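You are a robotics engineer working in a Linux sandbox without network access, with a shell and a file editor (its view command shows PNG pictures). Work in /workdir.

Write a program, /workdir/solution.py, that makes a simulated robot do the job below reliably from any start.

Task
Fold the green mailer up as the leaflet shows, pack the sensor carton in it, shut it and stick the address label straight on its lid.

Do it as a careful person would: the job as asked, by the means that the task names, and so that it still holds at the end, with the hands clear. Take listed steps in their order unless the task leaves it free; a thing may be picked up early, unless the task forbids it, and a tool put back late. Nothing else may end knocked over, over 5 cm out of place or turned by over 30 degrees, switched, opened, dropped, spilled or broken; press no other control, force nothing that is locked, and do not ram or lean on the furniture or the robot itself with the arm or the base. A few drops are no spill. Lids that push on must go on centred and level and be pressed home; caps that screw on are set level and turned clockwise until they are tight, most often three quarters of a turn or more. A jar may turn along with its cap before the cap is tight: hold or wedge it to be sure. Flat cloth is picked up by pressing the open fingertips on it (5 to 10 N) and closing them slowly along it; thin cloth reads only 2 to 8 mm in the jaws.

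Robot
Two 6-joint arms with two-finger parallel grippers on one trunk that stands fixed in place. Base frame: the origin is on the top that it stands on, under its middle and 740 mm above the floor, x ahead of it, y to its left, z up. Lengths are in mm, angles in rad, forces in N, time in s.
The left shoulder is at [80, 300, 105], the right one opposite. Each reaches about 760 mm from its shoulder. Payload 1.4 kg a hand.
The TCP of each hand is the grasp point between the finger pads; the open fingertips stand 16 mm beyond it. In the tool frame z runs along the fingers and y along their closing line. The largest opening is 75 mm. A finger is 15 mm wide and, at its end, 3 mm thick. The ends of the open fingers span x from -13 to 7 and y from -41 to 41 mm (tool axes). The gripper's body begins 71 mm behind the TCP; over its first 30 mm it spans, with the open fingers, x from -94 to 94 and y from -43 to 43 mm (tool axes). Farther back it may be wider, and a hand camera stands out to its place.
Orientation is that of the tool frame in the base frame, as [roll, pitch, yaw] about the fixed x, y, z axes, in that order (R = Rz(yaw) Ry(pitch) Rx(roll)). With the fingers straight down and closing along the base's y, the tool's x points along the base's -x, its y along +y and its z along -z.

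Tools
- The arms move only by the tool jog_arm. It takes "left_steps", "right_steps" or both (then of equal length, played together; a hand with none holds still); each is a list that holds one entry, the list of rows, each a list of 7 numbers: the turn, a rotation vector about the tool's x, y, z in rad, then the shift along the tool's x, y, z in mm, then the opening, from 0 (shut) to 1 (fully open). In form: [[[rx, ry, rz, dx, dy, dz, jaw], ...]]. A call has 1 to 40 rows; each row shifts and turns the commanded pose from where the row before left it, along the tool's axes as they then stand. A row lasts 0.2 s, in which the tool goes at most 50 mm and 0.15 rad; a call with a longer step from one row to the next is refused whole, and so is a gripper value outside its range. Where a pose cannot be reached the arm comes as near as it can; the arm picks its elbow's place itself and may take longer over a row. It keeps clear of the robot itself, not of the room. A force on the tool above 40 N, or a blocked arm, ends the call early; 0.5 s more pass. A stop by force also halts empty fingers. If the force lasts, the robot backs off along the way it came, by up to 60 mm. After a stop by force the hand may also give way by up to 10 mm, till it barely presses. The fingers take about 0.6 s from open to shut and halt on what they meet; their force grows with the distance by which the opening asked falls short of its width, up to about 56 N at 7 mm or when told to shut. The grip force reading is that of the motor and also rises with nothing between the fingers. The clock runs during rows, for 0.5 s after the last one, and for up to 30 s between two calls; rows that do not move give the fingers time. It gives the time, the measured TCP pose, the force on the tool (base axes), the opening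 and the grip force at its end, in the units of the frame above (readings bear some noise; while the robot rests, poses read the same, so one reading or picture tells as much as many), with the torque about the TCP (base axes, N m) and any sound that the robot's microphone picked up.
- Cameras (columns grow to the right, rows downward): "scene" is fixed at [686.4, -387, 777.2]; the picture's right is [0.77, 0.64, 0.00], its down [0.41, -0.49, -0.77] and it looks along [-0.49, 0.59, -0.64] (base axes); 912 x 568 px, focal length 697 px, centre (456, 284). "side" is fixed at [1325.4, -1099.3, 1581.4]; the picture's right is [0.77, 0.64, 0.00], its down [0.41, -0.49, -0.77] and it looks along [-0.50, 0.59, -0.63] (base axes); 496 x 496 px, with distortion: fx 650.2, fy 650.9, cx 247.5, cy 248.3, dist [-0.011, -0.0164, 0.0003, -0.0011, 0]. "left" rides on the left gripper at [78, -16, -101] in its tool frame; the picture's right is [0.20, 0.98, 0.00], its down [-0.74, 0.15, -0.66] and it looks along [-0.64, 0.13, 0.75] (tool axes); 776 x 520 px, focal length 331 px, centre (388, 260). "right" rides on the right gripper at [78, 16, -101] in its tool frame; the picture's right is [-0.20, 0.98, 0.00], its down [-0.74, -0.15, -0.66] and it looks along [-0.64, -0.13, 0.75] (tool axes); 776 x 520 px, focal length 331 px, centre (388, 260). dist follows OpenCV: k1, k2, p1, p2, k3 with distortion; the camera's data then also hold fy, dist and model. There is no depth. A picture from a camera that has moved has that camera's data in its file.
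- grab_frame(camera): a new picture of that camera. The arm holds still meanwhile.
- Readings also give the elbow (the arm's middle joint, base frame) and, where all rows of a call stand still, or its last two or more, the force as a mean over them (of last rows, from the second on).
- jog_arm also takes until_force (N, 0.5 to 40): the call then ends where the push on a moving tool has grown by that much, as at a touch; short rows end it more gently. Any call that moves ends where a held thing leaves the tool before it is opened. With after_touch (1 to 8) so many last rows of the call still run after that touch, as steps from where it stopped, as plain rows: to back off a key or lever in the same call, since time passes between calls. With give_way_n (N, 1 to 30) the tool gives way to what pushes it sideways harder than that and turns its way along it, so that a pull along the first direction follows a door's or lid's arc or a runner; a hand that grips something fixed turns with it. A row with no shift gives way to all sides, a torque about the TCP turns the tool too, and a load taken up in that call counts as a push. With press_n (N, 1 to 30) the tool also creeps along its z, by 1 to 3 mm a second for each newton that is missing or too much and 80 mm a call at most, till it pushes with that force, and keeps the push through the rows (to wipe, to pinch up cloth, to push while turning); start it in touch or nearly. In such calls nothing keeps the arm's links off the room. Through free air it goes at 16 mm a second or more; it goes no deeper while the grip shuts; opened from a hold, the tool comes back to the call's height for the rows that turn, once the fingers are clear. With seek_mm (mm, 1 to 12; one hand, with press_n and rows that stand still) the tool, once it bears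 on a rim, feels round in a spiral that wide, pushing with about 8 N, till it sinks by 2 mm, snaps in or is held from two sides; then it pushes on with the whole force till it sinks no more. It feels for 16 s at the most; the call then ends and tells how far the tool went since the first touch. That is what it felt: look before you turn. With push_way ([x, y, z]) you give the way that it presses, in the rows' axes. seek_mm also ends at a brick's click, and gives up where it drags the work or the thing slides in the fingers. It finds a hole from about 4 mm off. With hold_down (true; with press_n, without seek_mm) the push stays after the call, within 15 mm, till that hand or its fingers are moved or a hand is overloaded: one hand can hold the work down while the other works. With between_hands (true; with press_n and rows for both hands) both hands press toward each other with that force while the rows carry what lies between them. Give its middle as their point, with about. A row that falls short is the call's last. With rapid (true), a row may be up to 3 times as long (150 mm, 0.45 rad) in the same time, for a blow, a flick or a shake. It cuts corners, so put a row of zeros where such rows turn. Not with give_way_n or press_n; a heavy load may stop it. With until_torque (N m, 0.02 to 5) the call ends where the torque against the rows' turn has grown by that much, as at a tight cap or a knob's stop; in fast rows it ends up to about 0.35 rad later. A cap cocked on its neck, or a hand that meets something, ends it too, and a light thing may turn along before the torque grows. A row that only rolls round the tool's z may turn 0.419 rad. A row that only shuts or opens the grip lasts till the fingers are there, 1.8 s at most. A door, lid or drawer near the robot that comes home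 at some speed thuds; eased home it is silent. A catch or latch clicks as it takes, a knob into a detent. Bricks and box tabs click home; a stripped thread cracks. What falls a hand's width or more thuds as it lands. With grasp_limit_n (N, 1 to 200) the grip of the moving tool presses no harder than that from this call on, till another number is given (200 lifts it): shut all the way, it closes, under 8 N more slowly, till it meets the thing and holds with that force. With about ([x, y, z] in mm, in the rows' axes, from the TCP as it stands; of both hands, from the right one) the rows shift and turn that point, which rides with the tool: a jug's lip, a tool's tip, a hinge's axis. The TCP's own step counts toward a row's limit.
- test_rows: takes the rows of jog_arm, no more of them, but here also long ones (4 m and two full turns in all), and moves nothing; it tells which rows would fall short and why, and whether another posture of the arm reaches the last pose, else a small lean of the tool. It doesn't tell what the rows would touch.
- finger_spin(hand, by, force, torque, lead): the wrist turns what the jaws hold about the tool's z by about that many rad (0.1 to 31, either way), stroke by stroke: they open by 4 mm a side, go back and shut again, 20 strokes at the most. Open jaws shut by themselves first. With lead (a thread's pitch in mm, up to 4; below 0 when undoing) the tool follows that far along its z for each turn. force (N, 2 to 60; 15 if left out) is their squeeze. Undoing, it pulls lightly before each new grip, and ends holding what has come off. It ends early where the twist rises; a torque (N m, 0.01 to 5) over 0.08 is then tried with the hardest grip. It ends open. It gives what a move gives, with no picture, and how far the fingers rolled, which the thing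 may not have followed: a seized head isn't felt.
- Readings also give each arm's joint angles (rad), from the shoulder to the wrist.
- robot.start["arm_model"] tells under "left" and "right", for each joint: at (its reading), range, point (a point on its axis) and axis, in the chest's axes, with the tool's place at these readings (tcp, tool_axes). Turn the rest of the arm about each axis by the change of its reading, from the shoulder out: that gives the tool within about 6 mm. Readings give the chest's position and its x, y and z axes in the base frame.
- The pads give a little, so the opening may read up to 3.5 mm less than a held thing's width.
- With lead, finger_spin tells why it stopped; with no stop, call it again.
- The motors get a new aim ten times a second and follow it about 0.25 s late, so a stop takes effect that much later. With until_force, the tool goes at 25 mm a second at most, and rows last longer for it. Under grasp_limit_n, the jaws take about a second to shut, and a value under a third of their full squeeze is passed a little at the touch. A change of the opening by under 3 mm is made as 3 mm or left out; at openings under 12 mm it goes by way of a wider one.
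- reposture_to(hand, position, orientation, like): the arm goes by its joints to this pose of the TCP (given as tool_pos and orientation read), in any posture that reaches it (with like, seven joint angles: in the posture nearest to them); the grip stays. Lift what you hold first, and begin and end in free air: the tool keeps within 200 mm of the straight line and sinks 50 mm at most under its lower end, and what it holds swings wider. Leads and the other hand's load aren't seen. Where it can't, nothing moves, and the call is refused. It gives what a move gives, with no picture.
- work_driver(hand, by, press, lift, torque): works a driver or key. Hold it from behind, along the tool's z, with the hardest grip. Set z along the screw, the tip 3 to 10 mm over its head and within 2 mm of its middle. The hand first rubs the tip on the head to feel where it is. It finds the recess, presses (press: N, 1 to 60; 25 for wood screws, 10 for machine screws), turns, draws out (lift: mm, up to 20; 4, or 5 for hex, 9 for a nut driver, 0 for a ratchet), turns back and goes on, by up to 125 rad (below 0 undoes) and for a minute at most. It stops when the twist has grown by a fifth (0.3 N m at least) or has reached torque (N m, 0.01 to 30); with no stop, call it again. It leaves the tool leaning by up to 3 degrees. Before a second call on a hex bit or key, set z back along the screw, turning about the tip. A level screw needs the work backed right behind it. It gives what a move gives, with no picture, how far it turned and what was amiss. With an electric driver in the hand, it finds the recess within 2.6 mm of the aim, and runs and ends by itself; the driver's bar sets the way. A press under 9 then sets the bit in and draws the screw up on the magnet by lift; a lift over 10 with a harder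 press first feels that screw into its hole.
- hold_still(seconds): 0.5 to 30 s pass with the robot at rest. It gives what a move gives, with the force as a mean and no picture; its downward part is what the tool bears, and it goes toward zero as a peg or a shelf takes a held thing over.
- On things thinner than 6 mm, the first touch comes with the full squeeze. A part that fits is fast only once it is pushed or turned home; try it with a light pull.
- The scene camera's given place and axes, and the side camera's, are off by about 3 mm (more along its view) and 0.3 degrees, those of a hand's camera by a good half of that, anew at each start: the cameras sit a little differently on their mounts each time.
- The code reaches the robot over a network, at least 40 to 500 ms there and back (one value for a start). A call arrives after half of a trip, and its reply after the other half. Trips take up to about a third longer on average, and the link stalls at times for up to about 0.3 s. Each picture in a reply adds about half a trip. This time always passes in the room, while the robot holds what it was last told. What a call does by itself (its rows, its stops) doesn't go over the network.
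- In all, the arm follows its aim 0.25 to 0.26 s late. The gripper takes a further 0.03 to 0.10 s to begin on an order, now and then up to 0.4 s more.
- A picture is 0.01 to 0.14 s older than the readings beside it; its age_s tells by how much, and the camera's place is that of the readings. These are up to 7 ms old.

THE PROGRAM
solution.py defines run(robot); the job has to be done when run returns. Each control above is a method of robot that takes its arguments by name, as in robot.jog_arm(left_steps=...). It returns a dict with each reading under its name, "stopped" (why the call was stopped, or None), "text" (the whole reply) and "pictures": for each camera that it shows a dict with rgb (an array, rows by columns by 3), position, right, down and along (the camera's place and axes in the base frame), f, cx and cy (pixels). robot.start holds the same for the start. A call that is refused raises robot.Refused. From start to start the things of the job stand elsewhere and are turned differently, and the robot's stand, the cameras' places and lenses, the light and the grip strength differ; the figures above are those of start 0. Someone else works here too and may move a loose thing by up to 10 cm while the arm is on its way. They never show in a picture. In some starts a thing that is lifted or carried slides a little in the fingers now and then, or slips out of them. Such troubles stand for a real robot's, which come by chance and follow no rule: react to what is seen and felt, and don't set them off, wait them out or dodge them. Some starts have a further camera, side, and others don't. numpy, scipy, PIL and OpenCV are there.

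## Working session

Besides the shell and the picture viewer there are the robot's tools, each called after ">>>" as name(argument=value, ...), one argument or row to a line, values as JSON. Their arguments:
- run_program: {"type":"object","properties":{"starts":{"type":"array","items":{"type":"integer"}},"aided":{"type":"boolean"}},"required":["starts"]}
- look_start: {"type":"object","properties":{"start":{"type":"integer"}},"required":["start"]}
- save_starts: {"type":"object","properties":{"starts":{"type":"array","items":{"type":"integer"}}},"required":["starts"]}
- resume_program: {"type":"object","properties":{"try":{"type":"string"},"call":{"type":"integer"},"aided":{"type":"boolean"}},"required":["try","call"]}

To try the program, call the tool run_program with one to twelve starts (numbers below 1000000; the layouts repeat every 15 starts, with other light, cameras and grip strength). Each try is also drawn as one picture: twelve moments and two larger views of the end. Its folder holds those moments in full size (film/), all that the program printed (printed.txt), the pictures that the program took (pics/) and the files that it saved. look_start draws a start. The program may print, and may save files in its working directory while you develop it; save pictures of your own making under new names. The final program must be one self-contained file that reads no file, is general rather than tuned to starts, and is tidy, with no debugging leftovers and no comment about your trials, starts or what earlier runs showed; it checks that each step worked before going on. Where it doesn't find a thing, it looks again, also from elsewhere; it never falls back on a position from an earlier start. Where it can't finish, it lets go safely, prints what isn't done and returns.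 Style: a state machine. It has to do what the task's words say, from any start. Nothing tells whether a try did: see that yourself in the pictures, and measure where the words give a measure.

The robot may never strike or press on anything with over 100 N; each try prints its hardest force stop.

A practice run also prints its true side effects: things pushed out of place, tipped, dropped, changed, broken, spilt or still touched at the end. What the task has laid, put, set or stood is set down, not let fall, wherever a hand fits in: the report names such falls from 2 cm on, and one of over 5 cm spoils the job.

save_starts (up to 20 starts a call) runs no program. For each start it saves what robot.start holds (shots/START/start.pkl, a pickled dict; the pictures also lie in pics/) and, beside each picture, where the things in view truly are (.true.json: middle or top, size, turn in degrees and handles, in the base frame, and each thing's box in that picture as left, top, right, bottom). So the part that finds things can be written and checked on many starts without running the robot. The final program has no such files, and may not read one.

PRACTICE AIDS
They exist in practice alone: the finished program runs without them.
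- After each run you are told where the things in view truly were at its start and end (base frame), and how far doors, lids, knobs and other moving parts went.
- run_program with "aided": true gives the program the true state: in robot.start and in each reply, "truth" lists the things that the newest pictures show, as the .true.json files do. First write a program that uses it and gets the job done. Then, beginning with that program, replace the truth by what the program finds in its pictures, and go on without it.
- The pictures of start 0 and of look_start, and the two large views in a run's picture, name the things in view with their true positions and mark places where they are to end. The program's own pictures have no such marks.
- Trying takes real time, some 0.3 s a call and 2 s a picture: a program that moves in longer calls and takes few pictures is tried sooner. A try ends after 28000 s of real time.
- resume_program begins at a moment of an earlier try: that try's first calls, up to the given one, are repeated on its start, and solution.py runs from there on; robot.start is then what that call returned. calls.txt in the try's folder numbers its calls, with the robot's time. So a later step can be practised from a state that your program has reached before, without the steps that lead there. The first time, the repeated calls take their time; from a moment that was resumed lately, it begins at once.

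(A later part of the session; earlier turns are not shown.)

```bash
cd /workdir; cat src/a_geom.py src/c_motion.py
```

```text
import cv2
import numpy as np
from scipy.ndimage import map_coordinates
from scipy.spatial import ConvexHull, cKDTree
from scipy.spatial.transform import Rotation

LEFT, RIGHT = "left", "right"
HANDS = (LEFT, RIGHT)
X, Y, Z = np.eye(3)


# ---------------------------------------------------------------- geometry

def vec(*v):
    return np.array(v, float)


def unit(v):
    return np.asarray(v, float) / np.linalg.norm(v)


def sin(degrees):
    return np.sin(np.radians(degrees))


def cos(degrees):
    return np.cos(np.radians(degrees))


def cross(a, b):
    return vec(a[1] * b[2] - a[2] * b[1], a[2] * b[0] - a[0] * b[2], a[0] * b[1] - a[1] * b[0])


def rotv(v):
    return cv2.Rodrigues(np.asarray(v, float))[0]


def logv(R):
    return Rotation.from_matrix(R).as_rotvec()


def rot(axis, degrees):
    return rotv(np.asarray(axis, float) * np.radians(degrees))


def frame(p=(0, 0, 0), R=np.eye(3), blank=np.eye(4)):
    T = blank.copy()
    T[:3, :3], T[:3, 3] = R, p
    return T


def inv(T):
    return frame(-T[:3, :3].T @ T[:3, 3], T[:3, :3].T)


def apply(T, points):
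    return np.asarray(points, float) @ T[:3, :3].T + T[:3, 3]


def turn_about(point, axis, degrees):
    R = rot(axis, degrees)
    return frame(point - R @ point, R)


def blend(A, B, t):
    R = A[:3, :3] @ rotv(t * logv(A[:3, :3].T @ B[:3, :3]))
    return frame(A[:3, 3] * (1 - t) + B[:3, 3] * t, R)


def orthonormal(M):
    u, _, vt = np.linalg.svd(M)
    return u @ vt


def attitude(along, camera_side):
    """Tool axes with the fingers pointing `along` and the camera toward `camera_side`."""
    z = unit(along)
    x = unit(camera_side - z * (z @ camera_side))
    return np.array([x, cross(z, x), z]).T


def aimed(heading, pitch, roll):
    """Tool axes with the fingers toward `heading`, `pitch` under the level; the camera is on top at roll 0."""
    return rot(Z, heading) @ rot(Y, 90 + pitch) @ rot(Z, 180 + roll)


def placed(point, R, tool_point):
    """The tool pose with axes R that puts `tool_point` (tool frame) at `point`."""
    return frame(np.asarray(point, float) - R @ np.asarray(tool_point, float), R)


def cuboid(xs, ys, zs):
    return np.array([(x, y, z) for x in xs for y in ys for z in zs], float)


def block(low, high):
    """Points all over the walls and the top of an upright block."""
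    grid = cuboid(*(np.linspace(a, b, int((b - a) / 12) + 2) for a, b in zip(low, high)))
    return grid[np.isclose(grid, high).any(1) | np.isclose(grid, low)[:, :2].any(1)]


# ---------------------------------------------------------------- the arms

JOINTS = [0, 1, 3, 4, 5, 6]
SERVO_STIFFNESS = vec(80, 80, 80, 10, 10, 10)  # N m / rad
TIP = vec(-3, 0, 16)                           # middle of the fingertips, tool frame
BALL = np.array([unit(p) for p in cuboid((-1, 0, 1), (-1, 0, 1), (-1, 0, 1)) if p.any()])


class Arm:
    """Kinematics of one arm, in terms of its readings."""

    def __init__(self, start, hand):
        model, chest = start["arm_model"][hand], vec(*start["chest position"])
        self.home = np.array(model["at"])[JOINTS]
        self.limits = np.array(model["range"])[JOINTS]
        self.points = np.array(model["point"])[JOINTS] + chest
        self.axes = np.array([unit(a) for a in np.array(model["axis"])[JOINTS]])
        self.tool = frame(model["tcp"] + chest, orthonormal(np.array(model["tool_axes"]).T))
        self.camera_y = -18 if hand == LEFT else 18
        self.parts = {}
        self.limits[1, 0] = -0.9    # the upper arm doesn't lean far back
        self.limits[2] = 0.35, 2.8  # the elbow is neither straight nor folded onto the arm
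        wrist = self.points[5] + self.axes[5] * ((self.points[4] - self.points[5]) @ self.axes[5])
        self.wrist = apply(inv(self.tool), wrist)
        self.radial, self.across = np.cross(self.axes[1], Z), np.cross(self.axes[5], self.axes[4])
        self.plane = [self.flat(point) for point in (*self.points[1:4], wrist)]

    def chain(self, q):
        """The tool pose, and a point on and the direction of each joint's axis."""
        T, points, axes = np.eye(4), [], []
        for p, a, d in zip(self.points, self.axes, q - self.home):
            points.append(apply(T, p))
            axes.append(T[:3, :3] @ a)
            R = rotv(a * d)
            T = T @ frame(p - R @ p, R)
        return T @ self.tool, np.array(points), np.array(axes)

    def pose(self, q):
        return self.chain(q)[0]

    def jacobian(self, q):
        T, points, axes = self.chain(q)
        return T, np.vstack([np.cross(axes, T[:3, 3] - points).T, axes.T])

    def flat(self, point):
        """A place in the arm's plane at its home readings, as reach + 1j * height."""
        return (point - self.points[0]) @ self.radial + 1j * point[2]

    def solve(self, T):
        """The joint angles for pose T, stops aside; None if it is too far."""
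        wrist = apply(T, self.wrist) - self.points[0]
        swing = np.angle((wrist[0] + 1j * wrist[1]) / (self.radial[0] + 1j * self.radial[1]))
        R = rotv(-swing * Z) @ T[:3, :3] @ self.tool[:3, :3].T
        now, home = R @ self.axes[5], self.axes[5]
        yaw = np.arcsin(home @ self.axes[1]) - np.arcsin(np.clip(now @ self.axes[1], -1, 1))
        yaw *= np.sign(self.across @ self.axes[1])
        pitch = -np.angle((now @ self.radial + 1j * now[2]) / (home @ self.radial + 1j * home[2]))
        shoulder, elbow, knuckle, rest = self.plane
        goal = (np.hypot(*wrist[:2]) + 1j * (wrist[2] + self.points[0][2])
                - (rest - knuckle) * np.exp(-1j * pitch) - shoulder)
        upper, fore = elbow - shoulder, knuckle - elbow
        cosine = (abs(goal) ** 2 + abs(upper) ** 2 - abs(fore) ** 2) / (2 * abs(goal) * abs(upper))
        if abs(cosine) > 1:
            return None
        raised = goal / abs(goal) * abs(upper) * np.exp(1j * np.arccos(cosine))
        first, second = -np.angle(raised / upper), -np.angle((goal - raised) / fore)
        rolled = (rotv(pitch * self.axes[1]) @ rotv(yaw * self.axes[4])).T @ R @ self.axes[4]
        roll = np.arctan2(rolled @ self.across, rolled @ self.axes[4])
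        turns = vec(swing * self.axes[0][2], first, second - first, pitch - second, yaw, roll)
        middle = self.limits.mean(1)
        return middle + (self.home + turns - middle + np.pi) % (2 * np.pi) - np.pi

    def margin(self, q):
        """The least distance of the joints from their stops."""
        return -np.inf if q is None else np.minimum(q - self.limits[:, 0], self.limits[:, 1] - q).min()

    def weight_torques(self, q):
        """Rough torques (N m) that the arm's own weight puts on its joints."""
        T, P, axes = self.chain(q)
        places = np.array([(P[1] + P[2]) / 2, (P[2] + P[3]) / 2, P[3], P[4], P[5], apply(T, (-44, 0, -90))])
        masses, borne_by = vec(1.4, 1.0, 0.4, 0.4, 0.4, 0.7), vec(1, 2, 3, 3, 4, 5)
        borne = masses * (borne_by >= np.arange(6)[:, None])
        levers = borne @ places - borne.sum(1)[:, None] * P
        return 9.8e-3 * (levers[:, 0] * axes[:, 1] - levers[:, 1] * axes[:, 0])

    def hand_parts(self, gap):
        """The convex bodies (tool frame) that cover the two fingers, the rail, the motor and the camera."""
        gap = round(gap)
        if gap not in self.parts:
            tip = np.array([(4, 0, 16), (-9, 0, 16), (4, 3, 16), (-9, 3, 16), (5, 0, -17), (-40, 0, -17),
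                            (5, 8, -17), (-40, 8, -17)], float) + (0, gap / 2, 0)
            root = np.array([(5, 0, -17), (-40, 0, -17), (5, 8, -17), (-40, 8, -17), (5, -2, -52), (5, 27, -42),
                             (-108, -2, -52), (-108, 34, -44)], float) + (0, gap / 2, 0)
            half, mirror = max(56, gap / 2 + 45), (1, -1, 1)
            self.parts[gap] = [Body(points) for points in (
                tip, tip * mirror, root, root * mirror, cuboid((-100, 5), (-half, half), (-82, -50)),
                cuboid((-76, -16), (-30, 30), (-215, -82)), cuboid((-16, 80), (-24, 24), (-124, -108)),
                BALL * 22 + (86, self.camera_y, -111))]
        return self.parts[gap]

    def links(self, joint_points, joint_axes):
        """The foot, the links and the wrist's motor as capsules: two ends and a radius each."""
        P = joint_points
        return [(P[0] * (1, 1, 0) + 30 * Z, P[1], 52), (P[1], P[2], 48), (P[2], P[3], 68), (P[3], P[5], 48),
                (P[4], P[4] + 28 * joint_axes[4], 38)]


class Body:
    """A convex body."""

    def __init__(self, points):
        hull = ConvexHull(points)
        self.corners, self.planes = points[hull.vertices], np.unique(hull.equations.round(4), axis=0)
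        pairs = self.corners[:, None], self.corners[None]
        spots = np.vstack([(pairs[0] * t + pairs[1] * (1 - t)).reshape(-1, 3) for t in (0, 0.2, 0.4)])
        self.cloud = np.vstack([self.corners, spots[np.unique((spots / 16).round(), axis=0, return_index=True)[1]]])

    def distance(self, points):
        return (points @ self.planes[:, :3].T + self.planes[:, 3]).max(1).min()


def capsule_distance(points, a, b, radius):
    along = np.clip((points - a) @ (b - a) / ((b - a) @ (b - a)), 0, 1)
    return np.linalg.norm(points - a - along[:, None] * (b - a), axis=1).min() - radius


# ---------------------------------------------------------------- the mailer
# Mailer frame: origin on the table under the middle of the base, x toward the front wall, z up.
# Sides are named by the sign of y.

CARD = 3.0
HALF_DEPTH, HALF_WIDTH = 56.5, 88.0
WALL = 58.0
SIDES = (1, -1)


class Panel:
    """One stiff panel of the blank; it folds upward about its crease."""

    def __init__(self, parent, crease, outward, corners, cut):
        self.parent = parent
        self.crease = vec(*crease, CARD / 2)
        self.outward = vec(*outward, 0)
        self.axis = np.cross(self.outward, Z)
        self.corners = np.array(corners, float)
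        self.length = ((self.corners - crease) @ outward).max()
        self.stiffness = 0.031 * np.ptp(self.corners @ self.axis[:2])  # N mm / degree
        hull = cv2.convexHull(self.corners.astype(np.float32))[:, 0].astype(float)
        edges = np.roll(hull, -1, 0) - hull
        inward = np.c_[-edges[:, 1], edges[:, 0]] / np.linalg.norm(edges, axis=1)[:, None]
        self.fence = inward, (inward * hull).sum(1)
        low, high = hull.min(0), hull.max(0)
        grid = cuboid(np.arange(low[0], high[0], 12), np.arange(low[1], high[1], 12), [0])[:, :2]
        rim = [a + e * t for a, e in zip(hull, edges) for t in np.arange(0, 1, 7 / np.linalg.norm(e))]
        cloud = np.vstack([grid[self.depth_inside(grid) > 4], rim])
        self.cloud = np.c_[cloud, np.full(len(cloud), CARD / 2)]
        self.faces = [np.c_[hull, np.full(len(hull), z)] for z in (0, CARD)]
        self.slab = np.vstack(self.faces)
        cuts, outline = self.along([np.array(line, float) for line in cut]), self.along([np.vstack([hull, hull[0]])])
        if len(cuts):
            outline = outline[cKDTree(cuts[:, :3]).query(outline[:, :3])[0] > 4]
        self.spots, self.normals = np.hsplit(np.vstack([cuts, outline]), 2)
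        self.cut = np.arange(len(self.spots)) < len(cuts)

    def along(self, lines):
        """Spots on these lines of the panel's rim, each followed by its outward normal."""
        rows = [np.zeros((0, 6))]
        for a, b in (pair for line in lines for pair in zip(line, line[1:])):
            count, normal = int(np.linalg.norm(b - a) / 4), unit((b - a)[::-1] * (1, -1))
            normal *= np.sign(normal @ (a - self.corners.mean(0)))
            rows += [np.r_[a + (b - a) * (i + 0.5) / count, 0, normal, 0] for i in range(count)]
        return np.vstack(rows)

    def depth_inside(self, xy):
        return (xy @ self.fence[0].T - self.fence[1]).min(-1)


def make_panels():
    def both(half):
        return half + [(u, -v) for u, v in half[::-1]]

    def each(*lines):
        return [[(u, s * v) for u, v in line] for line in lines for s in SIDES]

    tuck = [(-225, 73.3), (-258, 72.6), (-267.4, 69.2), (-273.2, 63), (-276.5, 55)]
    panels = {
        "base": Panel(None, (0, 0), (1, 0), both([(-56.5, 88), (56.5, 88)]),
                      each([(19, 80.0), (41, 80.0)], [(-19, 80.0), (-41, 80.0)])),
        "front": Panel("base", (56.5, 0), (1, 0), both([(56.5, 85), (114.5, 85)]),
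                       each([(114.5, 12), (114.5, 84)])),
        "back": Panel("base", (-56.5, 0), (-1, 0), both([(-56.5, 85), (-115, 85)]), []),
        "lid": Panel("back", (-115, 0), (-1, 0), both([(-115, 77), (-225, 77)]), []),
        "tuck": Panel("lid", (-225, 0), (-1, 0), both(tuck), [both(tuck)]),
    }
    for s in SIDES:
        def side(points):
            return [(u, s * v) for u, v in points]

        for wall, f in (("front", 1), ("back", -1)):
            ear = side([(f * u, v) for u, v in
                        [(112.5, 85), (111, 113), (97, 138), (63.5, 138), (60.5, 135), (60, 85)]])
            panels[wall + " ear", s] = Panel(wall, (0, s * 85), (0, s), ear, [ear])
        outer = side([(58.2, 88), (58.2, 146.4), (-58.2, 146.4), (-58.2, 88)])
        panels["outer", s] = Panel("base", (0, s * 88), (0, s), outer, [outer[:2], outer[2:]])
        panels["top", s] = Panel(("outer", s), (0, s * 146.4), (0, s),
                                 side([(54, 146.4), (54, 153), (-54, 153), (-54, 146.4)]), [])
        inner = side([(54, 153), (51.1, 209.6), (-51.1, 209.6), (-54, 153)])
        panels["inner", s] = Panel(("top", s), (0, s * 153), (0, s), inner,
                                   [side([(54, 153), (51.1, 209.6), (41, 209.6)]), side([(19, 209.6), (-19, 209.6)]),
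                                    side([(-41, 209.6), (-51.1, 209.6), (-54, 153)])])
        wing = side([(-218.3, 77), (-201.3, 126.7), (-164, 126.7), (-155, 121.5), (-142.6, 113), (-128.8, 101),
                     (-118.6, 85.3), (-117, 77)])
        panels["wing", s] = Panel("lid", (0, s * 77), (0, s), wing, [wing[:-1]])
    return panels


PANELS = make_panels()
CREASES = list(PANELS)[1:]


def hangs_on(name, crease):
    return name is not None and (name == crease or hangs_on(PANELS[name].parent, crease))


CARRIES = {crease: np.array([hangs_on(name, crease) for name in PANELS]) for crease in CREASES}


def panel_frames(base, angles):
    """For each panel the motion that takes it from the flat blank to where it is."""
    frames = {"base": base}
    for name in CREASES:
        panel = PANELS[name]
        frames[name] = frames[panel.parent] @ turn_about(panel.crease, panel.axis, angles[name])
    return frames


def panels_hit(frames, eye, points):
    """For each panel, how far along the rays from `eye` (1 = at `points`) it is met; inf for a miss."""
    hits = []
    for name, T in frames.items():
        start, rays = apply(inv(T), eye), T[:3, :3].T @ (points - eye).T
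        face = CARD if start[2] > CARD / 2 else 0.0
        t = (face - start[2]) / np.where(np.abs(rays[2]) < 1e-9, 1e-9, rays[2])
        inward, limits = PANELS[name].fence
        inside = (inward @ (start[:2, None] + rays[:2] * t) > limits[:, None]).all(0)
< truncated lines 347-391 >
... name, cloud in cell.things.items() if name not in skip]
        self.cloud = np.vstack(clouds)
        name = opposite(hand)
        q, gap = other or (cell.where(name) if name in cell.holding else (cell.parking[name], 0))
        tool, points, axes = cell.tracker.true_chain(name, q)
        self.other_links = cell.arms[name].links(points, axes)
        self.other_hand = apply(tool, np.vstack([part.cloud for part in cell.arms[name].hand_parts(gap)]))

    def over_table(self, points):
        return np.maximum(points[..., 2] - self.cell.floor, points[..., 0] - self.cell.table_edge - 5).min()

    def clearances(self, q, gap):
        """Room (mm) of the fingertips to the things, of the rest of the arm to them, and to the robot."""
        tool, points, axes = self.cell.tracker.true_chain(self.hand, q)
        parts, links = self.arm.hand_parts(gap), self.arm.links(points, axes)
        local = apply(inv(tool), self.cloud)
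        local = np.vstack([local[np.abs(local + 90 * Z).max(1) < 170], 999 * Z])
        rooms = [min(part.distance(local) - CARD / 2, self.over_table(apply(tool, part.cloud))) for part in parts]
        rooms += [min(capsule_distance(self.cloud, *link), self.over_table(link[1]) - link[2]) for link in links[1:]]
        corners = apply(tool, np.vstack([part.corners for part in parts[2:]]))
        spine = np.vstack([a + (b - a) * np.linspace(0, 1, 7)[:, None] for a, b, _ in links[2:4]])
        local = apply(inv(tool), self.other_hand)
        other = [part.distance(local) for part in parts]
        other += [capsule_distance(self.other_hand, *link) for link in links[2:]]
        other += [min(capsule_distance(corners, *link), capsule_distance(spine, *link) - 50) for link in self.other_links]
        own = [capsule_distance(corners, *capsule) for capsule in MAST + links[:2]]
        own += [capsule_distance(spine, *capsule) - 50 for capsule in MAST]
        own += [(points[5] - points[0]) @ cross(axes[1], Z) - 60, corners[:, 0].min() + 50]
        return min(rooms[:2]), min(rooms[2:]), min(min(own) - 5, (min(other) - self.cell.berth) / 2.5)

    def room(self, q, gap):
        return min(self.clearances(q, gap))

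    def route(self, start, goal, gap, wanted=18.0):
        """Joint waypoints from start to goal that keep clear, by growing a tree from each end."""
        reach = vec(400, 400, 350, 220, 220, 110)
        ends = [(q, min(wanted, self.room(q, gap) - 1)) for q in (start, goal)]

        def length(a, b):
            return np.linalg.norm((a - b) * reach, axis=-1)

        def clear_up_to(a, b, widening=0.12):
            last, count = a, int(length(a, b) / 14) + 1
            for q in a + (b - a) * (np.arange(1, count + 1) / count)[:, None]:
                need = min([wanted] + [least + widening * length(q, end) for end, least in ends])
                if self.room(q, gap) < need:
                    return last, False
                last = q
            return b, True

        def shortened(way):
            result, at = [], 0
            while at < len(way) - 1:
                at = next((i for i in range(len(way) - 1, at + 1, -1) if clear_up_to(way[at], way[i])[1]), at + 1)
                result.append(way[at])
            return result

        def drawn_back(q):
            pose = self.arm.pose(q)
            shifts = [-pose[:3, 2] * 45, 45 * Z, 80 * Z - pose[:3, 2] * 40, -pose[:3, 2] * 110]
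            ends = [self.arm.solve(frame(shift) @ pose) for shift in shifts]
            return [[q]] + [[q, end] for end in ends if self.arm.margin(end) > 0.03 and clear_up_to(q, end, 0.02)[1]]

        if clear_up_to(start, goal)[1]:
            return [goal]
        trees = [drawn_back(start), drawn_back(goal)]
        for first, second in sorted(product(*trees), key=lambda pair: len(pair[0] + pair[1])):
            if clear_up_to(first[-1], second[-1])[1]:
                return shortened(first + second[::-1])
        random = np.random.default_rng(0)
        low, high = (self.arm.limits + (0.08, -0.08)).T
        for attempt in range(250):
            centre = start + (goal - start) * random.random()
            aim = np.clip(centre + random.standard_normal(6) * (50 + attempt) / reach, low, high)
            ways = []
            for tree in trees if attempt % 2 else trees[::-1]:
                way = tree[length(np.array([way[-1] for way in tree]), aim).argmin()]
                aim, arrived = clear_up_to(way[-1], aim)
                if aim is way[-1]:
                    break
                tree.append(way + [aim])
                ways.append(tree[-1])
            if len(ways) == 2 and arrived:
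                first, second = ways if attempt % 2 else ways[::-1]
                return shortened(first + second[-2::-1])
        if wanted > 5:
            return self.route(start, goal, gap, wanted / 2.2)
        raise Failed("found no free way for the %s arm" % self.hand)


BERTHS = (5, 25, 40, 60)  # mm kept from the other arm; the next is tried when the robot wants more


def opposite(hand):
    return RIGHT if hand == LEFT else LEFT


PARKING = {hand: frame((165, y, 180), attitude(vec(0.1, y / 1900, -1), vec(-1, -y / 250, 0)))
           for hand, y in ((LEFT, 525), (RIGHT, -525))}


class Cell:
    """The robot, moved by true poses, and what is known of the things around it."""

    def __init__(self, robot):
        self.robot, self.readings = robot, robot.start
        self.arms = {hand: Arm(robot.start, hand) for hand in HANDS}
        self.tracker = Tracker(self.arms)
        self.aim = {hand: read_pose(robot.start, hand) for hand in HANDS}
        self.opening = {hand: self.gap(hand) for hand in HANDS}
        self.berth = BERTHS[0]
        self.correction = {hand: np.zeros(3) for hand in HANDS}
        self.table_edge, self.floor = np.inf, LABEL_HEIGHT
        self.things, self.holding, self.adrift = {}, {}, set()
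        self.parking = {hand: self.arms[hand].solve(PARKING[hand]) for hand in HANDS}

    def joints(self, hand):
        return read_joints(self.readings, hand)

    def pose(self, hand):
        return self.tracker.true_pose(self.readings, hand)

    def gap(self, hand):
        return self.readings[hand + "_finger_gap"]

    def where(self, hand):
        return self.joints(hand), self.gap(hand)

    def planned_joints(self, hand, step):
        q = self.arms[hand].solve(step.pose)
        return None if q is None else q - self.tracker[hand, "zero"]

    def rate(self, hand, steps, floor=0.0):
        """The least room (about mm) that these steps (with no hand named: pairs of steps) leave,
        to things, to the robot and to the joints' stops."""
        checked, worst = [], np.inf
        for hand, step in product([hand], steps) if hand else (item for pair in steps for item in pair.items()):
            q = self.planned_joints(hand, step)
            worst = min(worst, np.degrees(self.arms[hand].margin(q)) - 3)
            if worst < floor:
                return -np.inf
            checked.append((hand, q, step))
        for hand, q, step in checked[::-2] + checked[-2::-2]:
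            other = step.beside and (self.planned_joints(opposite(hand), step.beside), step.beside.gap)
            tips, rest, robot = Obstacles(self, hand, step.frames, other, step.touch).clearances(q, step.gap)
            worst = min(worst, max(rest + 2, (rest + 8) / 6), robot)
            if worst < floor:
                return -np.inf
        return worst

    def ranked(self, steps_of, options, count=1, ample=14.0):
        """The best few of options (bonus, hand, details), by the room that `steps_of(*details)` leave plus bonus."""
        found = []
        for bonus, hand, details in sorted(options, key=lambda option: -option[0]):
            bar = found[-1][0] if len(found) == count else -np.inf
            if ample + bonus > bar:
                score = bonus + min(ample, self.rate(hand, steps_of(*details), max(0.0, bar - bonus)))
                if score > bar:
                    found = sorted(found + [(score, hand, details)], key=lambda plan: -plan[0])[:count]
        return found

    def choose(self, what, steps_of, options):
        for _, hand, details in self.ranked(steps_of, options):
            return hand, details
        raise Failed("found no room to " + what)

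    def aims(self, hand, steps):
        """The poses to command for these steps: soft joints need a lead to exert a force."""
        arm, result = self.arms[hand], []
        for step in steps:
            q = self.tracker.joints_for(hand, frame(self.correction[hand]) @ step.pose)
            if q is None:
                raise Failed("the %s arm can't reach a pose" % hand)
            lead = arm.jacobian(q)[1].T @ step.wrench() / 1000 / SERVO_STIFFNESS
            result.append((arm.pose(np.clip(q + lead, *(arm.limits + (0.01, -0.01)).T)), step.gap))
        return result

    def as_rows(self, hand, aims):
        moves = [inv(before) @ pose for (before, _), (pose, _) in zip([(self.aim[hand], 0), *aims], aims)]
        return {hand + "_steps": [[np.r_[logv(move[:3, :3]), move[:3, 3], np.clip(gap / 75, 0, 1)].tolist()
                                   for move, (_, gap) in zip(moves, aims)]]}

    def passes(self, hand, aims):
        """Ask the robot whether it would let the hand go through these aims beside the other arm."""
        if opposite(hand) not in self.holding and self.parked(opposite(hand)):
            return True
        rows = self.as_rows(hand, aims[::-1 - len(aims) // 40][::-1])
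        return "other arm" not in self.robot.test_rows(**rows)["text"]

    def play(self, aims, pace, turn=0.14, **options):
        """Run through the aims of one hand or both, by at most `pace` mm a row. False if it was stopped."""
        rows, last = {hand: [] for hand in aims}, {hand: (self.aim[hand], self.opening[hand]) for hand in aims}
        for index in range(max(map(len, aims.values()))):
            goals = {hand: way[min(index, len(way) - 1)] for hand, way in aims.items()}
            moves = [inv(last[hand][0]) @ goal[0] for hand, goal in goals.items()]
            count = int(max(max(np.linalg.norm(M[:3, 3]) / pace, np.linalg.norm(logv(M[:3, :3])) / turn)
                            for M in moves)) + 1
            for hand, (pose, gap) in goals.items():
                before = last[hand][1] if min(last[hand][1], gap) > 12 else gap
                rows[hand] += [(blend(last[hand][0], pose, t), before * (1 - t) + gap * t)
                               for t in np.arange(1, count + 1) / count]
            last = goals
        for first in range(0, len(rows[hand]), 40):
            call = {}
            for hand in aims:
                part = rows[hand][first:first + 40]
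                call.update(self.as_rows(hand, part))
                self.aim[hand], self.opening[hand] = part[-1]
            self.readings = self.robot.jog_arm(**call, **options)
            astray = [hand for hand in aims
                      if self.readings["stopped"] or hand + " hand out of reach" in self.readings["text"]]
            for hand in astray:
                self.aim[hand] = read_pose(self.readings, hand)
                self.adrift.add(hand)
            if astray:
                return False
        return True

    def anchor(self, hand):
        """After a stop the robot's aim is known only roughly: set it anew, in free air."""
        if hand in self.adrift:
            aim = self.aim[hand]
            self.readings = self.robot.reposture_to(
                hand=hand, position=aim[:3, 3].tolist(), like=self.readings[hand + "_joint angles"],
                orientation=Rotation.from_matrix(aim[:3, :3]).as_euler("xyz").tolist())
            self.adrift.discard(hand)

    def move(self, hand, steps, pace=15, **options):
        return self.play({hand: self.aims(hand, steps)}, pace, **options)

    def trim(self, hand, step, axes=np.eye(3), times=2):
        """Correct this and the following commands by what the fingertips miss of a step, along the given axes."""
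        for _ in range(times):
            miss = axes.T @ axes @ (apply(step.pose, TIP) - apply(self.pose(hand), TIP))
            if np.linalg.norm(miss) < 1.2:
                break
            miss *= min(1, 15 / np.linalg.norm(miss))
            self.correction[hand] += miss
            self.play({hand: [(frame(miss) @ self.aim[hand], self.opening[hand])]}, 10)

    def bear(self, hand, force):
        """Make the fingertips exert a further force where they are."""
        arm = self.arms[hand]
        q = arm.solve(self.aim[hand])
        lead = arm.jacobian(q)[1].T @ Step(self.aim[hand], force=force).wrench() / 1000 / SERVO_STIFFNESS
        self.play({hand: [(arm.pose(q + lead), self.opening[hand])]}, 10)

    def hold_down(self, hand, force, gap):
        """Press down until released; the fingers then open to `gap`."""
        self.holding[hand] = self.aim[hand], gap
        self.bear(hand, -force * Z)

    def release(self):
        while self.holding:
            hand, (unloaded, gap) = self.holding.popitem()
            self.play({hand: [(unloaded, self.opening[hand])]}, 10)
            self.draw_off(hand, gap, 45)

    def draw_off(self, hand, gap, distance):
        """Open the fingers where they are and draw them back."""
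        self.opening[hand], aim = gap, self.aim[hand]
        self.play({hand: [(aim, gap)] * 3 + [(aim @ frame(-distance * Z), gap)]}, 15)

    def set_gap(self, hand, gap, **options):
        self.opening[hand] = gap
        return self.play({hand: [(self.aim[hand], gap)]}, 1, **options)

    def travel(self, hand, pose, gap=0.0):
        """Go through free air to a pose."""
        arm, start = self.arms[hand], self.joints(hand)
        goal = self.tracker.joints_for(hand, pose)
        if goal is None:
            raise Failed("the %s arm can't reach a pose" % hand)
        obstacles = Obstacles(self, hand, other=self.where(opposite(hand)))
        for wanted in (18, 28, 40):
            way, aims = [start] + obstacles.route(start, goal, max(gap, self.gap(hand)), wanted), []
            for a, b in zip(way, way[1:]):
                count = int(np.abs((b - a) * (1.2, 1.2, 1, 1, 1, 1)).max() / 0.11) + 1
                aims += [(arm.pose(a + (b - a) * t), gap) for t in np.arange(1, count + 1) / count]
            if self.passes(hand, aims):
                break
        else:
            raise Crowded("the %s arm can't get past the other one" % hand)
        self.correction[hand][:] = 0
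        if not self.play({hand: aims}, 48, 0.148):
            raise Failed("the %s arm met something on its way" % hand)
        self.anchor(hand)

    def parked(self, hand):
        return np.abs(self.joints(hand) - self.parking[hand]).max() < 0.15

    def park(self, hand):
        if hand not in self.holding and not self.parked(hand):
            self.travel(hand, PARKING[hand])

    def wait(self, seconds):
        self.readings = self.robot.hold_still(seconds=max(0.5, seconds))
```

```bash
cd /workdir; sed -n 1,50p src/c_motion.py; sed -n 340,350p src/a_geom.py
```

```text
from b_vision import *
from itertools import product


# ---------------------------------------------------------------- moving

class Failed(Exception):
    """A step did not work."""


class Crowded(Failed):
    """The robot wants more room between its arms."""


class Step:
    """A true pose of the tool, its opening, and what it is to exert there (N at `point`, N mm).

    For planning it also tells how the mailer will then stand and which panels may be touched.
    """

    def __init__(self, pose, gap=0.0, force=(0, 0, 0), point=TIP, torque=(0, 0, 0), frames=None, touch=()):
        self.pose, self.gap, self.frames, self.touch = pose, gap, frames, touch
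        self.force, self.point, self.torque, self.beside = force, point, torque, None

    def wrench(self):
        return np.r_[self.force, cross(self.pose[:3, :3] @ self.point, self.force) + self.torque]


def paired(steps):
    """The steps that the two hands make at the same time."""
    for hand in HANDS:
        steps[hand].beside = steps[opposite(hand)]
    return steps


class Obstacles:
    """What one arm has to keep clear of."""

    def __init__(self, cell, hand, frames=None, other=None, skip=()):
        self.cell, self.hand, self.arm = cell, hand, cell.arms[hand]
        frames = cell.tracker.frames() if frames is None else frames
        clouds = [apply(frames[name], panel.cloud) for name, panel in PANELS.items() if name not in skip]
        clouds += [cloud for name, cloud in cell.things.items() if name not in skip]
        self.cloud = np.vstack(clouds)
        name = opposite(hand)
        q, gap = other or (cell.where(name) if name in cell.holding else (cell.parking[name], 0))
        tool, points, axes = cell.tracker.true_chain(name, q)
        self.other_links = cell.arms[name].links(points, axes)
        self.other_hand = apply(tool, np.vstack([part.cloud for part in cell.arms[name].hand_parts(gap)]))

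    hits = []
    for name, T in frames.items():
        start, rays = apply(inv(T), eye), T[:3, :3].T @ (points - eye).T
        face = CARD if start[2] > CARD / 2 else 0.0
        t = (face - start[2]) / np.where(np.abs(rays[2]) < 1e-9, 1e-9, rays[2])
        inward, limits = PANELS[name].fence
        inside = (inward @ (start[:2, None] + rays[:2] * t) > limits[:, None]).all(0)
        hits.append(np.where(inside & (t > 0), t, np.inf))
    return np.array(hits)
```

```bash
cd /workdir; sed -n 1,330p src/d_fold.py
```

```text
from c_motion import *
from contextlib import suppress
from functools import lru_cache, partial


# ---------------------------------------------------------------- working the card

LID_BACK = 8  # degrees by which the lid is kept leaning back
GRIP = 48    # N
EAR_STAGES = (-25, 0, 35, 70, 105, 145)
WORKER = {1: RIGHT, -1: LEFT}
WINGS = {hand: ("wing", side) for side, hand in WORKER.items()}
LOCKED = {"outer": 90, "top": 86, "inner": 94, "front ear": 90, "back ear": 90}
SPRUNG = {"outer": 51, "top": 50, "inner": 40}
KEEPS = 0.6  # share of a fold that stays after it has been held for some seconds


@lru_cache(maxsize=500)
def frames_at(x, y, yaw, *angles):
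    return panel_frames(frame((x, y, 0), rot(Z, yaw)), dict(zip(CREASES, angles)))


class Folder(Cell):
    """Ways to watch the mailer, and to lift, grip, drag and fold its panels."""

    def __init__(self, robot):
        super().__init__(robot)
        self.views, self.riders = [], {}

    def posed(self, folds=(), place=None):
        """The panels' frames with some creases, or the mailer's place, changed."""
        folds = dict(folds)
        return frames_at(*(self.tracker["base"] if place is None else place),
                         *(folds.get(name, self.tracker.angle(name)) for name in CREASES))

    def expect(self, folds=(), sigma=6.0, shift=3.0, place=None):
        """Tell the tracker what a move should have done."""
        for name, angle in dict(folds).items():
            if name not in self.tracker.fixed:
                self.tracker.reset(name, angle, sigma)
        if place is not None:
            self.tracker["base"][:] = place
        self.tracker.loosen("base", [shift, shift, shift / 2])

    def view(self, camera, covering=()):
        picture = self.robot.grab_frame(camera=camera)["pictures"][camera]
        riders = [apply(self.tracker.base(), corners) for corners in self.riders.values()]
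        return self.tracker.prepare(View(camera, picture, self.readings), [*self.things.values(), *riders, *covering])

    def look(self, *hands, covering=()):
        """Bring the tracker up to date with the scene camera and these hands' cameras."""
        self.views = [self.view(camera, covering) for camera in (*hands, "scene")]
        if not self.tracker.update(self.views) and len(self.tracker.matched) >= 60:
            raise Failed("lost sight of the mailer")

    def viewpoints(self, hand, target, distances, steepness):
        """Up to 40 poses, with their joint angles, from which a hand's camera looks down at a point."""
        random, obstacles = np.random.default_rng(0), Obstacles(self, hand, other=self.where(opposite(hand)))
        side, found = 1 if hand == LEFT else -1, []
        eye, gaze = vec(78, -16 * side, -101), unit((-0.35, 0.07 * side, 0.93))
        for first, tilt, second in random.random((1500, 3)) * (360, 50, 360):
            R = rot(Z, first) @ rot(Y, 180 + tilt) @ rot(Z, second)
            if -(R @ gaze)[2] > sin(steepness) and len(found) < 40:
                pose = placed(target - R @ gaze * random.uniform(*distances), R, eye)
                q = self.arms[hand].solve(pose)
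                if self.arms[hand].margin(q) > 0.15 and obstacles.room(q, 0) > 30:
                    found.append((pose, q))
        return found

    def calibrate(self, hand, count):
        """Look at the mailer from several sides, so that the tracker learns the arm's errors."""
        self.park(opposite(hand))
        poses, used = self.viewpoints(hand, apply(self.tracker.base(), -15 * X), (210, 310), 38), [self.joints(hand)]
        for index in range(count if poses else 0):
            gaps = [min(np.linalg.norm((q - old) * (1, 1, 1, 1, 1, 0.6)) for old in used) for _, q in poses]
            pose, q = poses[np.argmax(gaps) if index else np.argmin(gaps)]
            used.append(q)
            self.travel(hand, pose)
            self.look(hand)

    def view_from_above(self, point, distances=(230, 300)):
        """Pictures of a point by the nearer hand, from a new side: one, or none if it can't get there."""
        hand = LEFT if point[1] > 0 else RIGHT
        self.park(opposite(hand))
        poses = [(np.abs(q - self.joints(hand)).max(), pose) for pose, q in self.viewpoints(hand, point, distances, 65)]
        if not poses:
            return []
        self.travel(hand, min(poses, key=lambda entry: (entry[0] < 0.3, entry[0]))[1])
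        return [self.view(hand)]

    def seek(self, what, finder, views):
        """A thing's place and the view that shows it: one of these, else by following hints and searching the table."""
        spots, hints = list(cuboid((130, 300), range(-520, 521, 260), [40])), []
        spots.sort(key=lambda spot: np.linalg.norm(spot - self.tracker.base()[:3, 3]))
        while spots:
            for view in views:
                self.tracker.hide_robot(view)
                place, sure = finder(view)
                if sure:
                    return place, view
                if place is not None and sum(np.linalg.norm(place[:2] - hint) < 80 for hint in hints) < 3:
                    hints.append(place[:2])
                    spots.insert(0, vec(*place[:2], 40))
            views = self.view_from_above(spots.pop(0))
        raise Failed("did not find " + what)

    def arrive(self, hand, steps):
        first, planned = next(iter(steps)), self.tracker["base"].copy()
        self.travel(hand, first.pose, first.gap)
        self.look(hand)
        if np.abs((self.tracker["base"] - planned) * (1, 1, 2)).max() > 16:
            raise Failed("the mailer is not where it was")

    def approach(self, what, steps_of, options):
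        """Choose a plan for one hand, go to its first step and look from there."""
        try:
            for self.berth in BERTHS:
                hand, details = self.choose(what, steps_of, options)
                self.park(opposite(hand))
                with suppress(Crowded):
                    self.arrive(hand, steps_of(*details))
                    if self.passes(hand, self.aims(hand, [step for step in steps_of(*details) if not step.beside])):
                        self.trace(what, hand, details)
                        return hand, details
            raise Failed("found no room between the arms to " + what)
        finally:
            self.berth = BERTHS[0]

    def press_steps(self, spot, heading, pitch, roll):
        """The shut fingers come down on a spot of the base."""
        base = self.tracker.base()
        R = base[:3, :3] @ aimed(heading, pitch, roll)
        down = placed(apply(base, (*spot, CARD + 3 * cos(pitch))), R, TIP)
        return [Step(frame(20 * Z - R[:, 2] * 25) @ down), Step(frame(4 * Z) @ down),
                *[Step(frame(-2 * Z) @ down, force=-2 * Z)] * 3, Step(down, force=-7 * Z)]

    def pin_down(self, hand):
        """Hold the base down with a fingertip, clear of the back wall's way up; the front wall may give a little."""
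        side, front = 1 if hand == LEFT else -1, self.tracker.angle("front") - 12
        stages = [self.posed({"front": front}), self.posed({"front": front, "back": 90, "lid": 0})]

        def steps_of(*aim):
            above, *_, down = self.press_steps(*aim)
            return [above] + [Step(down.pose, frames=frames, touch=["base"]) for frames in stages]

        options = [(-u / 10, hand, ((u, -side * v), side * heading, pitch, side * roll)) for u, v, heading, pitch, roll
                   in product((15, 27), (30, 55), (130, 150, 170), (60, 70, 80), (135, 180, -135))]
        _, aim = self.approach("hold the base down", steps_of, options)
        self.move(hand, self.press_steps(*aim)[:-1], 10)
        self.hold_down(hand, 22, 0)
        self.trace("pins", hand)
        self.expect(shift=2)

    def slide(self, shift):
        """Draw the flat blank along the table under a fingertip."""
        def steps_of(*aim):
            steps = self.press_steps((-35, 0), *aim)
            return steps + [Step(frame(shift * t) @ steps[-1].pose, force=4 * unit(shift) - 8 * Z) for t in (0, 0.65, 1.3)]

        options = [(pitch / 10, hand, (heading, pitch, roll))
                   for hand, heading, pitch, roll in product(HANDS, (0, 90, -90), (90, 70, 50), (0, 180))]
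        hand, details = self.approach("slide the blank", steps_of, options)
        self.move(hand, steps_of(*details), 10)
        self.trace("slid", hand)
        pose = self.pose(hand)
        self.move(hand, [Step(pose), Step(frame(20 * Z - pose[:3, 2] * 25) @ pose)], 12)
        self.expect(shift=5 + 0.25 * np.linalg.norm(shift), place=self.tracker["base"] + 0.9 * shift)
        self.look(hand)

    # The front wall is first lifted where it juts over the table's edge: one fingertip presses behind
    # its crease, the other takes its cut edge, and the hand swings about the first.

    def pinch_steps(self, across, swing, flip):
        panel, frames = PANELS["front"], self.posed()
        outward, axis = (frames["base"][:3, :3] @ v for v in (panel.outward, panel.axis))
        R = attitude(-Z, flip * axis)
        side = np.sign(R[:, 1] @ outward)
        edge = apply(frames["front"], (HALF_DEPTH + WALL, across, CARD / 2))
        behind = min(22.0, 68 - WALL * cos(self.tracker.angle("front")))
        press = apply(frames["base"], (HALF_DEPTH - behind, across, CARD))
        dip = min(0.0, edge[2] - 13.5)

        def step(height, gap, force, turned):
            inner = TIP - side * (gap / 2 + 1.5) * Y
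            pose = placed(press - outward * 1.5 + height * Z, rot(axis, turned) @ R, inner)
            return Step(pose, gap, -force * Z, inner, axis * 3 * (turned - dip), frames, ["front"])

        return [step(40 + edge[2], 75, 0, dip), step(5, 75, 0, dip), step(-2, 75, 2, dip), step(0, 75, 18, dip)] + [
            step(0, 67 - 12 * t * t, 18 + 4 * t, dip + (swing - dip) * t) for t in np.linspace(0, 1, 8)] + [
            step(45, 75, 0, swing)]

    def overhang(self, across):
        return apply(self.tracker.base(), (HALF_DEPTH + WALL, across, 0))[0] - self.table_edge

    def pinch_up(self, places):
        options = [(swing / 2, hand, (across, swing, flip))
                   for swing, hand, across, flip in product((45, 38, 31, 24), HANDS, places, SIDES)]
        hand, details = self.approach("lift the front wall", self.pinch_steps, options)
        steps = self.pinch_steps(*details)
        for step in steps[4:-1]:
            step.gap = 0
        self.move(hand, steps[:2], 20)
        self.trim(hand, steps[1], np.eye(3)[:2], 1)
        outward = self.tracker.base()[:3, 0]
        for _ in range(3):
            self.move(hand, steps[1:2] + steps[2:3] * 3 + steps[3:4], 6)
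            self.trace("pressed", hand)
            miss = outward @ apply(steps[3].pose - self.pose(hand), TIP)
            if abs(miss) < 3.5:
                break
            self.move(hand, steps[1:2], 6)
            self.correction[hand] += outward * miss
        self.move(hand, steps[4:5] * 3, 20, grasp_limit_n=9)
        self.trace("pinched", hand)
        self.move(hand, steps[5:-1], 10, turn=0.06)
        self.trace("swung", hand)
        self.wait(4)
        self.move(hand, [Step(steps[-2].pose, 75)], 20)
        self.move(hand, steps[-1:], 20)
        rest = self.tracker.angle("front")
        self.expect({"front": max(rest, 0.5 * rest + 0.8 * details[1])}, 10, 6)
        self.look(hand)

    # A raised panel is gripped by its faces; the fingers may come steeper than it stands.

    def grip_step(self, name, grip, frames, gap=0.0, back=0.0, **load):
        spot, lean, flip = grip
        panel = PANELS[name]
        along, closing = panel.axis * sin(lean) - panel.outward * cos(lean), flip * Z
        R = np.array([cross(closing, along), closing, along]).T
        pose = frames[name] @ placed(vec(*spot, CARD / 2) + panel.outward * back, R, TIP)
        return Step(pose, gap, frames=frames, touch=[name], **load)

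    def grip_depth(self, name, grip):
        return PANELS[name].length - PANELS[name].outward @ (vec(*grip[0], 0) - PANELS[name].crease)

    def scoop_steps(self, name, grip, steep):
        """From clear of the panel's edge to round it, with open fingers that stand at the angle `steep`."""
        depth, spot = self.grip_depth(name, grip), (*grip[0], CARD / 2)
        frames, final = self.posed(), self.posed({name: steep})
        span = depth * sin(steep - self.tracker.angle(name))
        for back in (depth + 12, 0):
            step = self.grip_step(name, grip, final, span + CARD + 16, back)
            step.pose[:3, 3] += apply(frames[name], spot) - apply(final[name], spot) - final[name][:3, 2] * span / 2
            step.frames = frames
            yield step

    def scoop(self, hand, name, grip, steep):
        """The fingers wedge the panel lightly, then bend it to their own angle as they shut."""
        steps = list(self.scoop_steps(name, grip, steep))
        self.move(hand, steps[:1])
        self.trim(hand, steps[0], times=1)
        self.move(hand, steps[1:], 12)
        self.trace("around", hand)
        if steep - self.tracker.angle(name) > 15:
            self.set_gap(hand, 0, grasp_limit_n=8)
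            self.trace("wedged", hand)
        self.move(hand, [self.grip_step(name, grip, self.posed({name: steep}))], 4, grasp_limit_n=GRIP)
        if self.gap(hand) > 3.5:
            self.set_gap(hand, 0)
        self.trace("gripped", hand)
        if not 1 < self.gap(hand) < 6:
            self.let_go(hand, name, grip)
            raise Failed("the fingers missed a panel")
        self.expect({name: steep}, 3, 4)

    def let_go(self, hand, name, grip):
        self.draw_off(hand, 24, (self.grip_depth(name, grip) + 16) / cos(grip[1]))

    def drag_way(self, goal):
        """Places that lead the mailer to the goal, turning it clockwise, clear of the other things."""
        start = self.tracker["base"].copy()
        outline = apply(inv(self.tracker.base()), np.vstack([apply(T, PANELS[name].cloud[::4])
                                                             for name, T in self.posed({"front": 90}).items()]))
        things = cKDTree(np.vstack([*self.things.values(), BALL * 55])[:, :2])
        turn = goal[2] - start[2]
        count = int(max(abs(turn) / 14, np.linalg.norm(goal[:2] - start[:2]) / 30)) + 1
        way = [start]
        for left in range(count, 0, -1):
            plain = way[-1] + (goal - way[-1]) / left
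            turned = (outline @ rot(Z, plain[2]).T)[:, :2]

            def cost(place):
                room = things.query(turned + place[:2], distance_upper_bound=60)[0].min()
                return (np.linalg.norm(place - plain) + 4 * max(0, 30 - room)
                        + 4 * max(0, place[0] + turned[:, 0].mean() - self.table_edge + 35))

            way.append(min(plain + cuboid(range(-30, 31, 10), range(-30, 31, 10), [0]), key=cost)
                       if left > 1 else goal)
        return way

    def front_grips(self, depth):
        return [((HALF_DEPTH + WALL - depth, v), lean, flip)
                for v, lean, flip in product((0, -30, 30, -55, 55), range(-40, 41, 10), SIDES)]

    def drag(self, goal):
        """Grip the front wall and take the mailer toward the goal, as far as one grip allows."""
        way, rest = self.drag_way(goal), self.tracker.angle("front")
        upright = max(rest, 88)
        stages = [self.posed({"front": upright}, place) for place in way]
        settled = max(rest, 0.52 * upright)

        def leaving(grip, end):
            for back in (0, 0, 38):
                step = self.grip_step("front", grip, stages[end], 24 + 0.6 * (upright - settled), back)
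                step.pose[:3, 3] -= stages[end]["front"][:3, 2] * (step.gap - 20) / 2
                yield step

        def steps_of(grip, steep, end):
            yield from self.scoop_steps("front", grip, steep)
            yield from leaving(grip, end)
            yield from (self.grip_step("front", grip, frames) for frames in stages[end::-2])

        options = [(3 * end - extra / 8, hand, (grip, rest + extra, end)) for end, extra, hand, grip
                   in product(range(len(way) - 1, 0, -2), (0, 20, 34, 47), HANDS, self.front_grips(28))
                   if rest + extra <= max(rest, 85)]
        hand, (grip, steep, end) = self.approach("drag the mailer", steps_of, options)
        self.scoop(hand, "front", grip, steep)
        raising = [self.posed({"front": angle}) for angle in np.linspace(steep, upright, 4)[1:]]
        self.move(hand, [self.grip_step("front", grip, frames, force=-Z) for frames in raising + stages[1:end + 1]], 16)
        self.trim(hand, self.grip_step("front", grip, stages[end]), np.eye(3)[:2], 1)
        self.trace("dragged %d of %d" % (end, len(way) - 1), hand)
        self.move(hand, list(leaving(grip, end)))
        self.expect({"front": settled}, 6, 8, way[end])
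        self.look(hand)

    def station(self, y):
        """A place of the mailer at the table's edge, its front toward the robot."""
        return vec(max(self.table_edge - 62, min(300, self.table_edge - 45)), y, -180)
```

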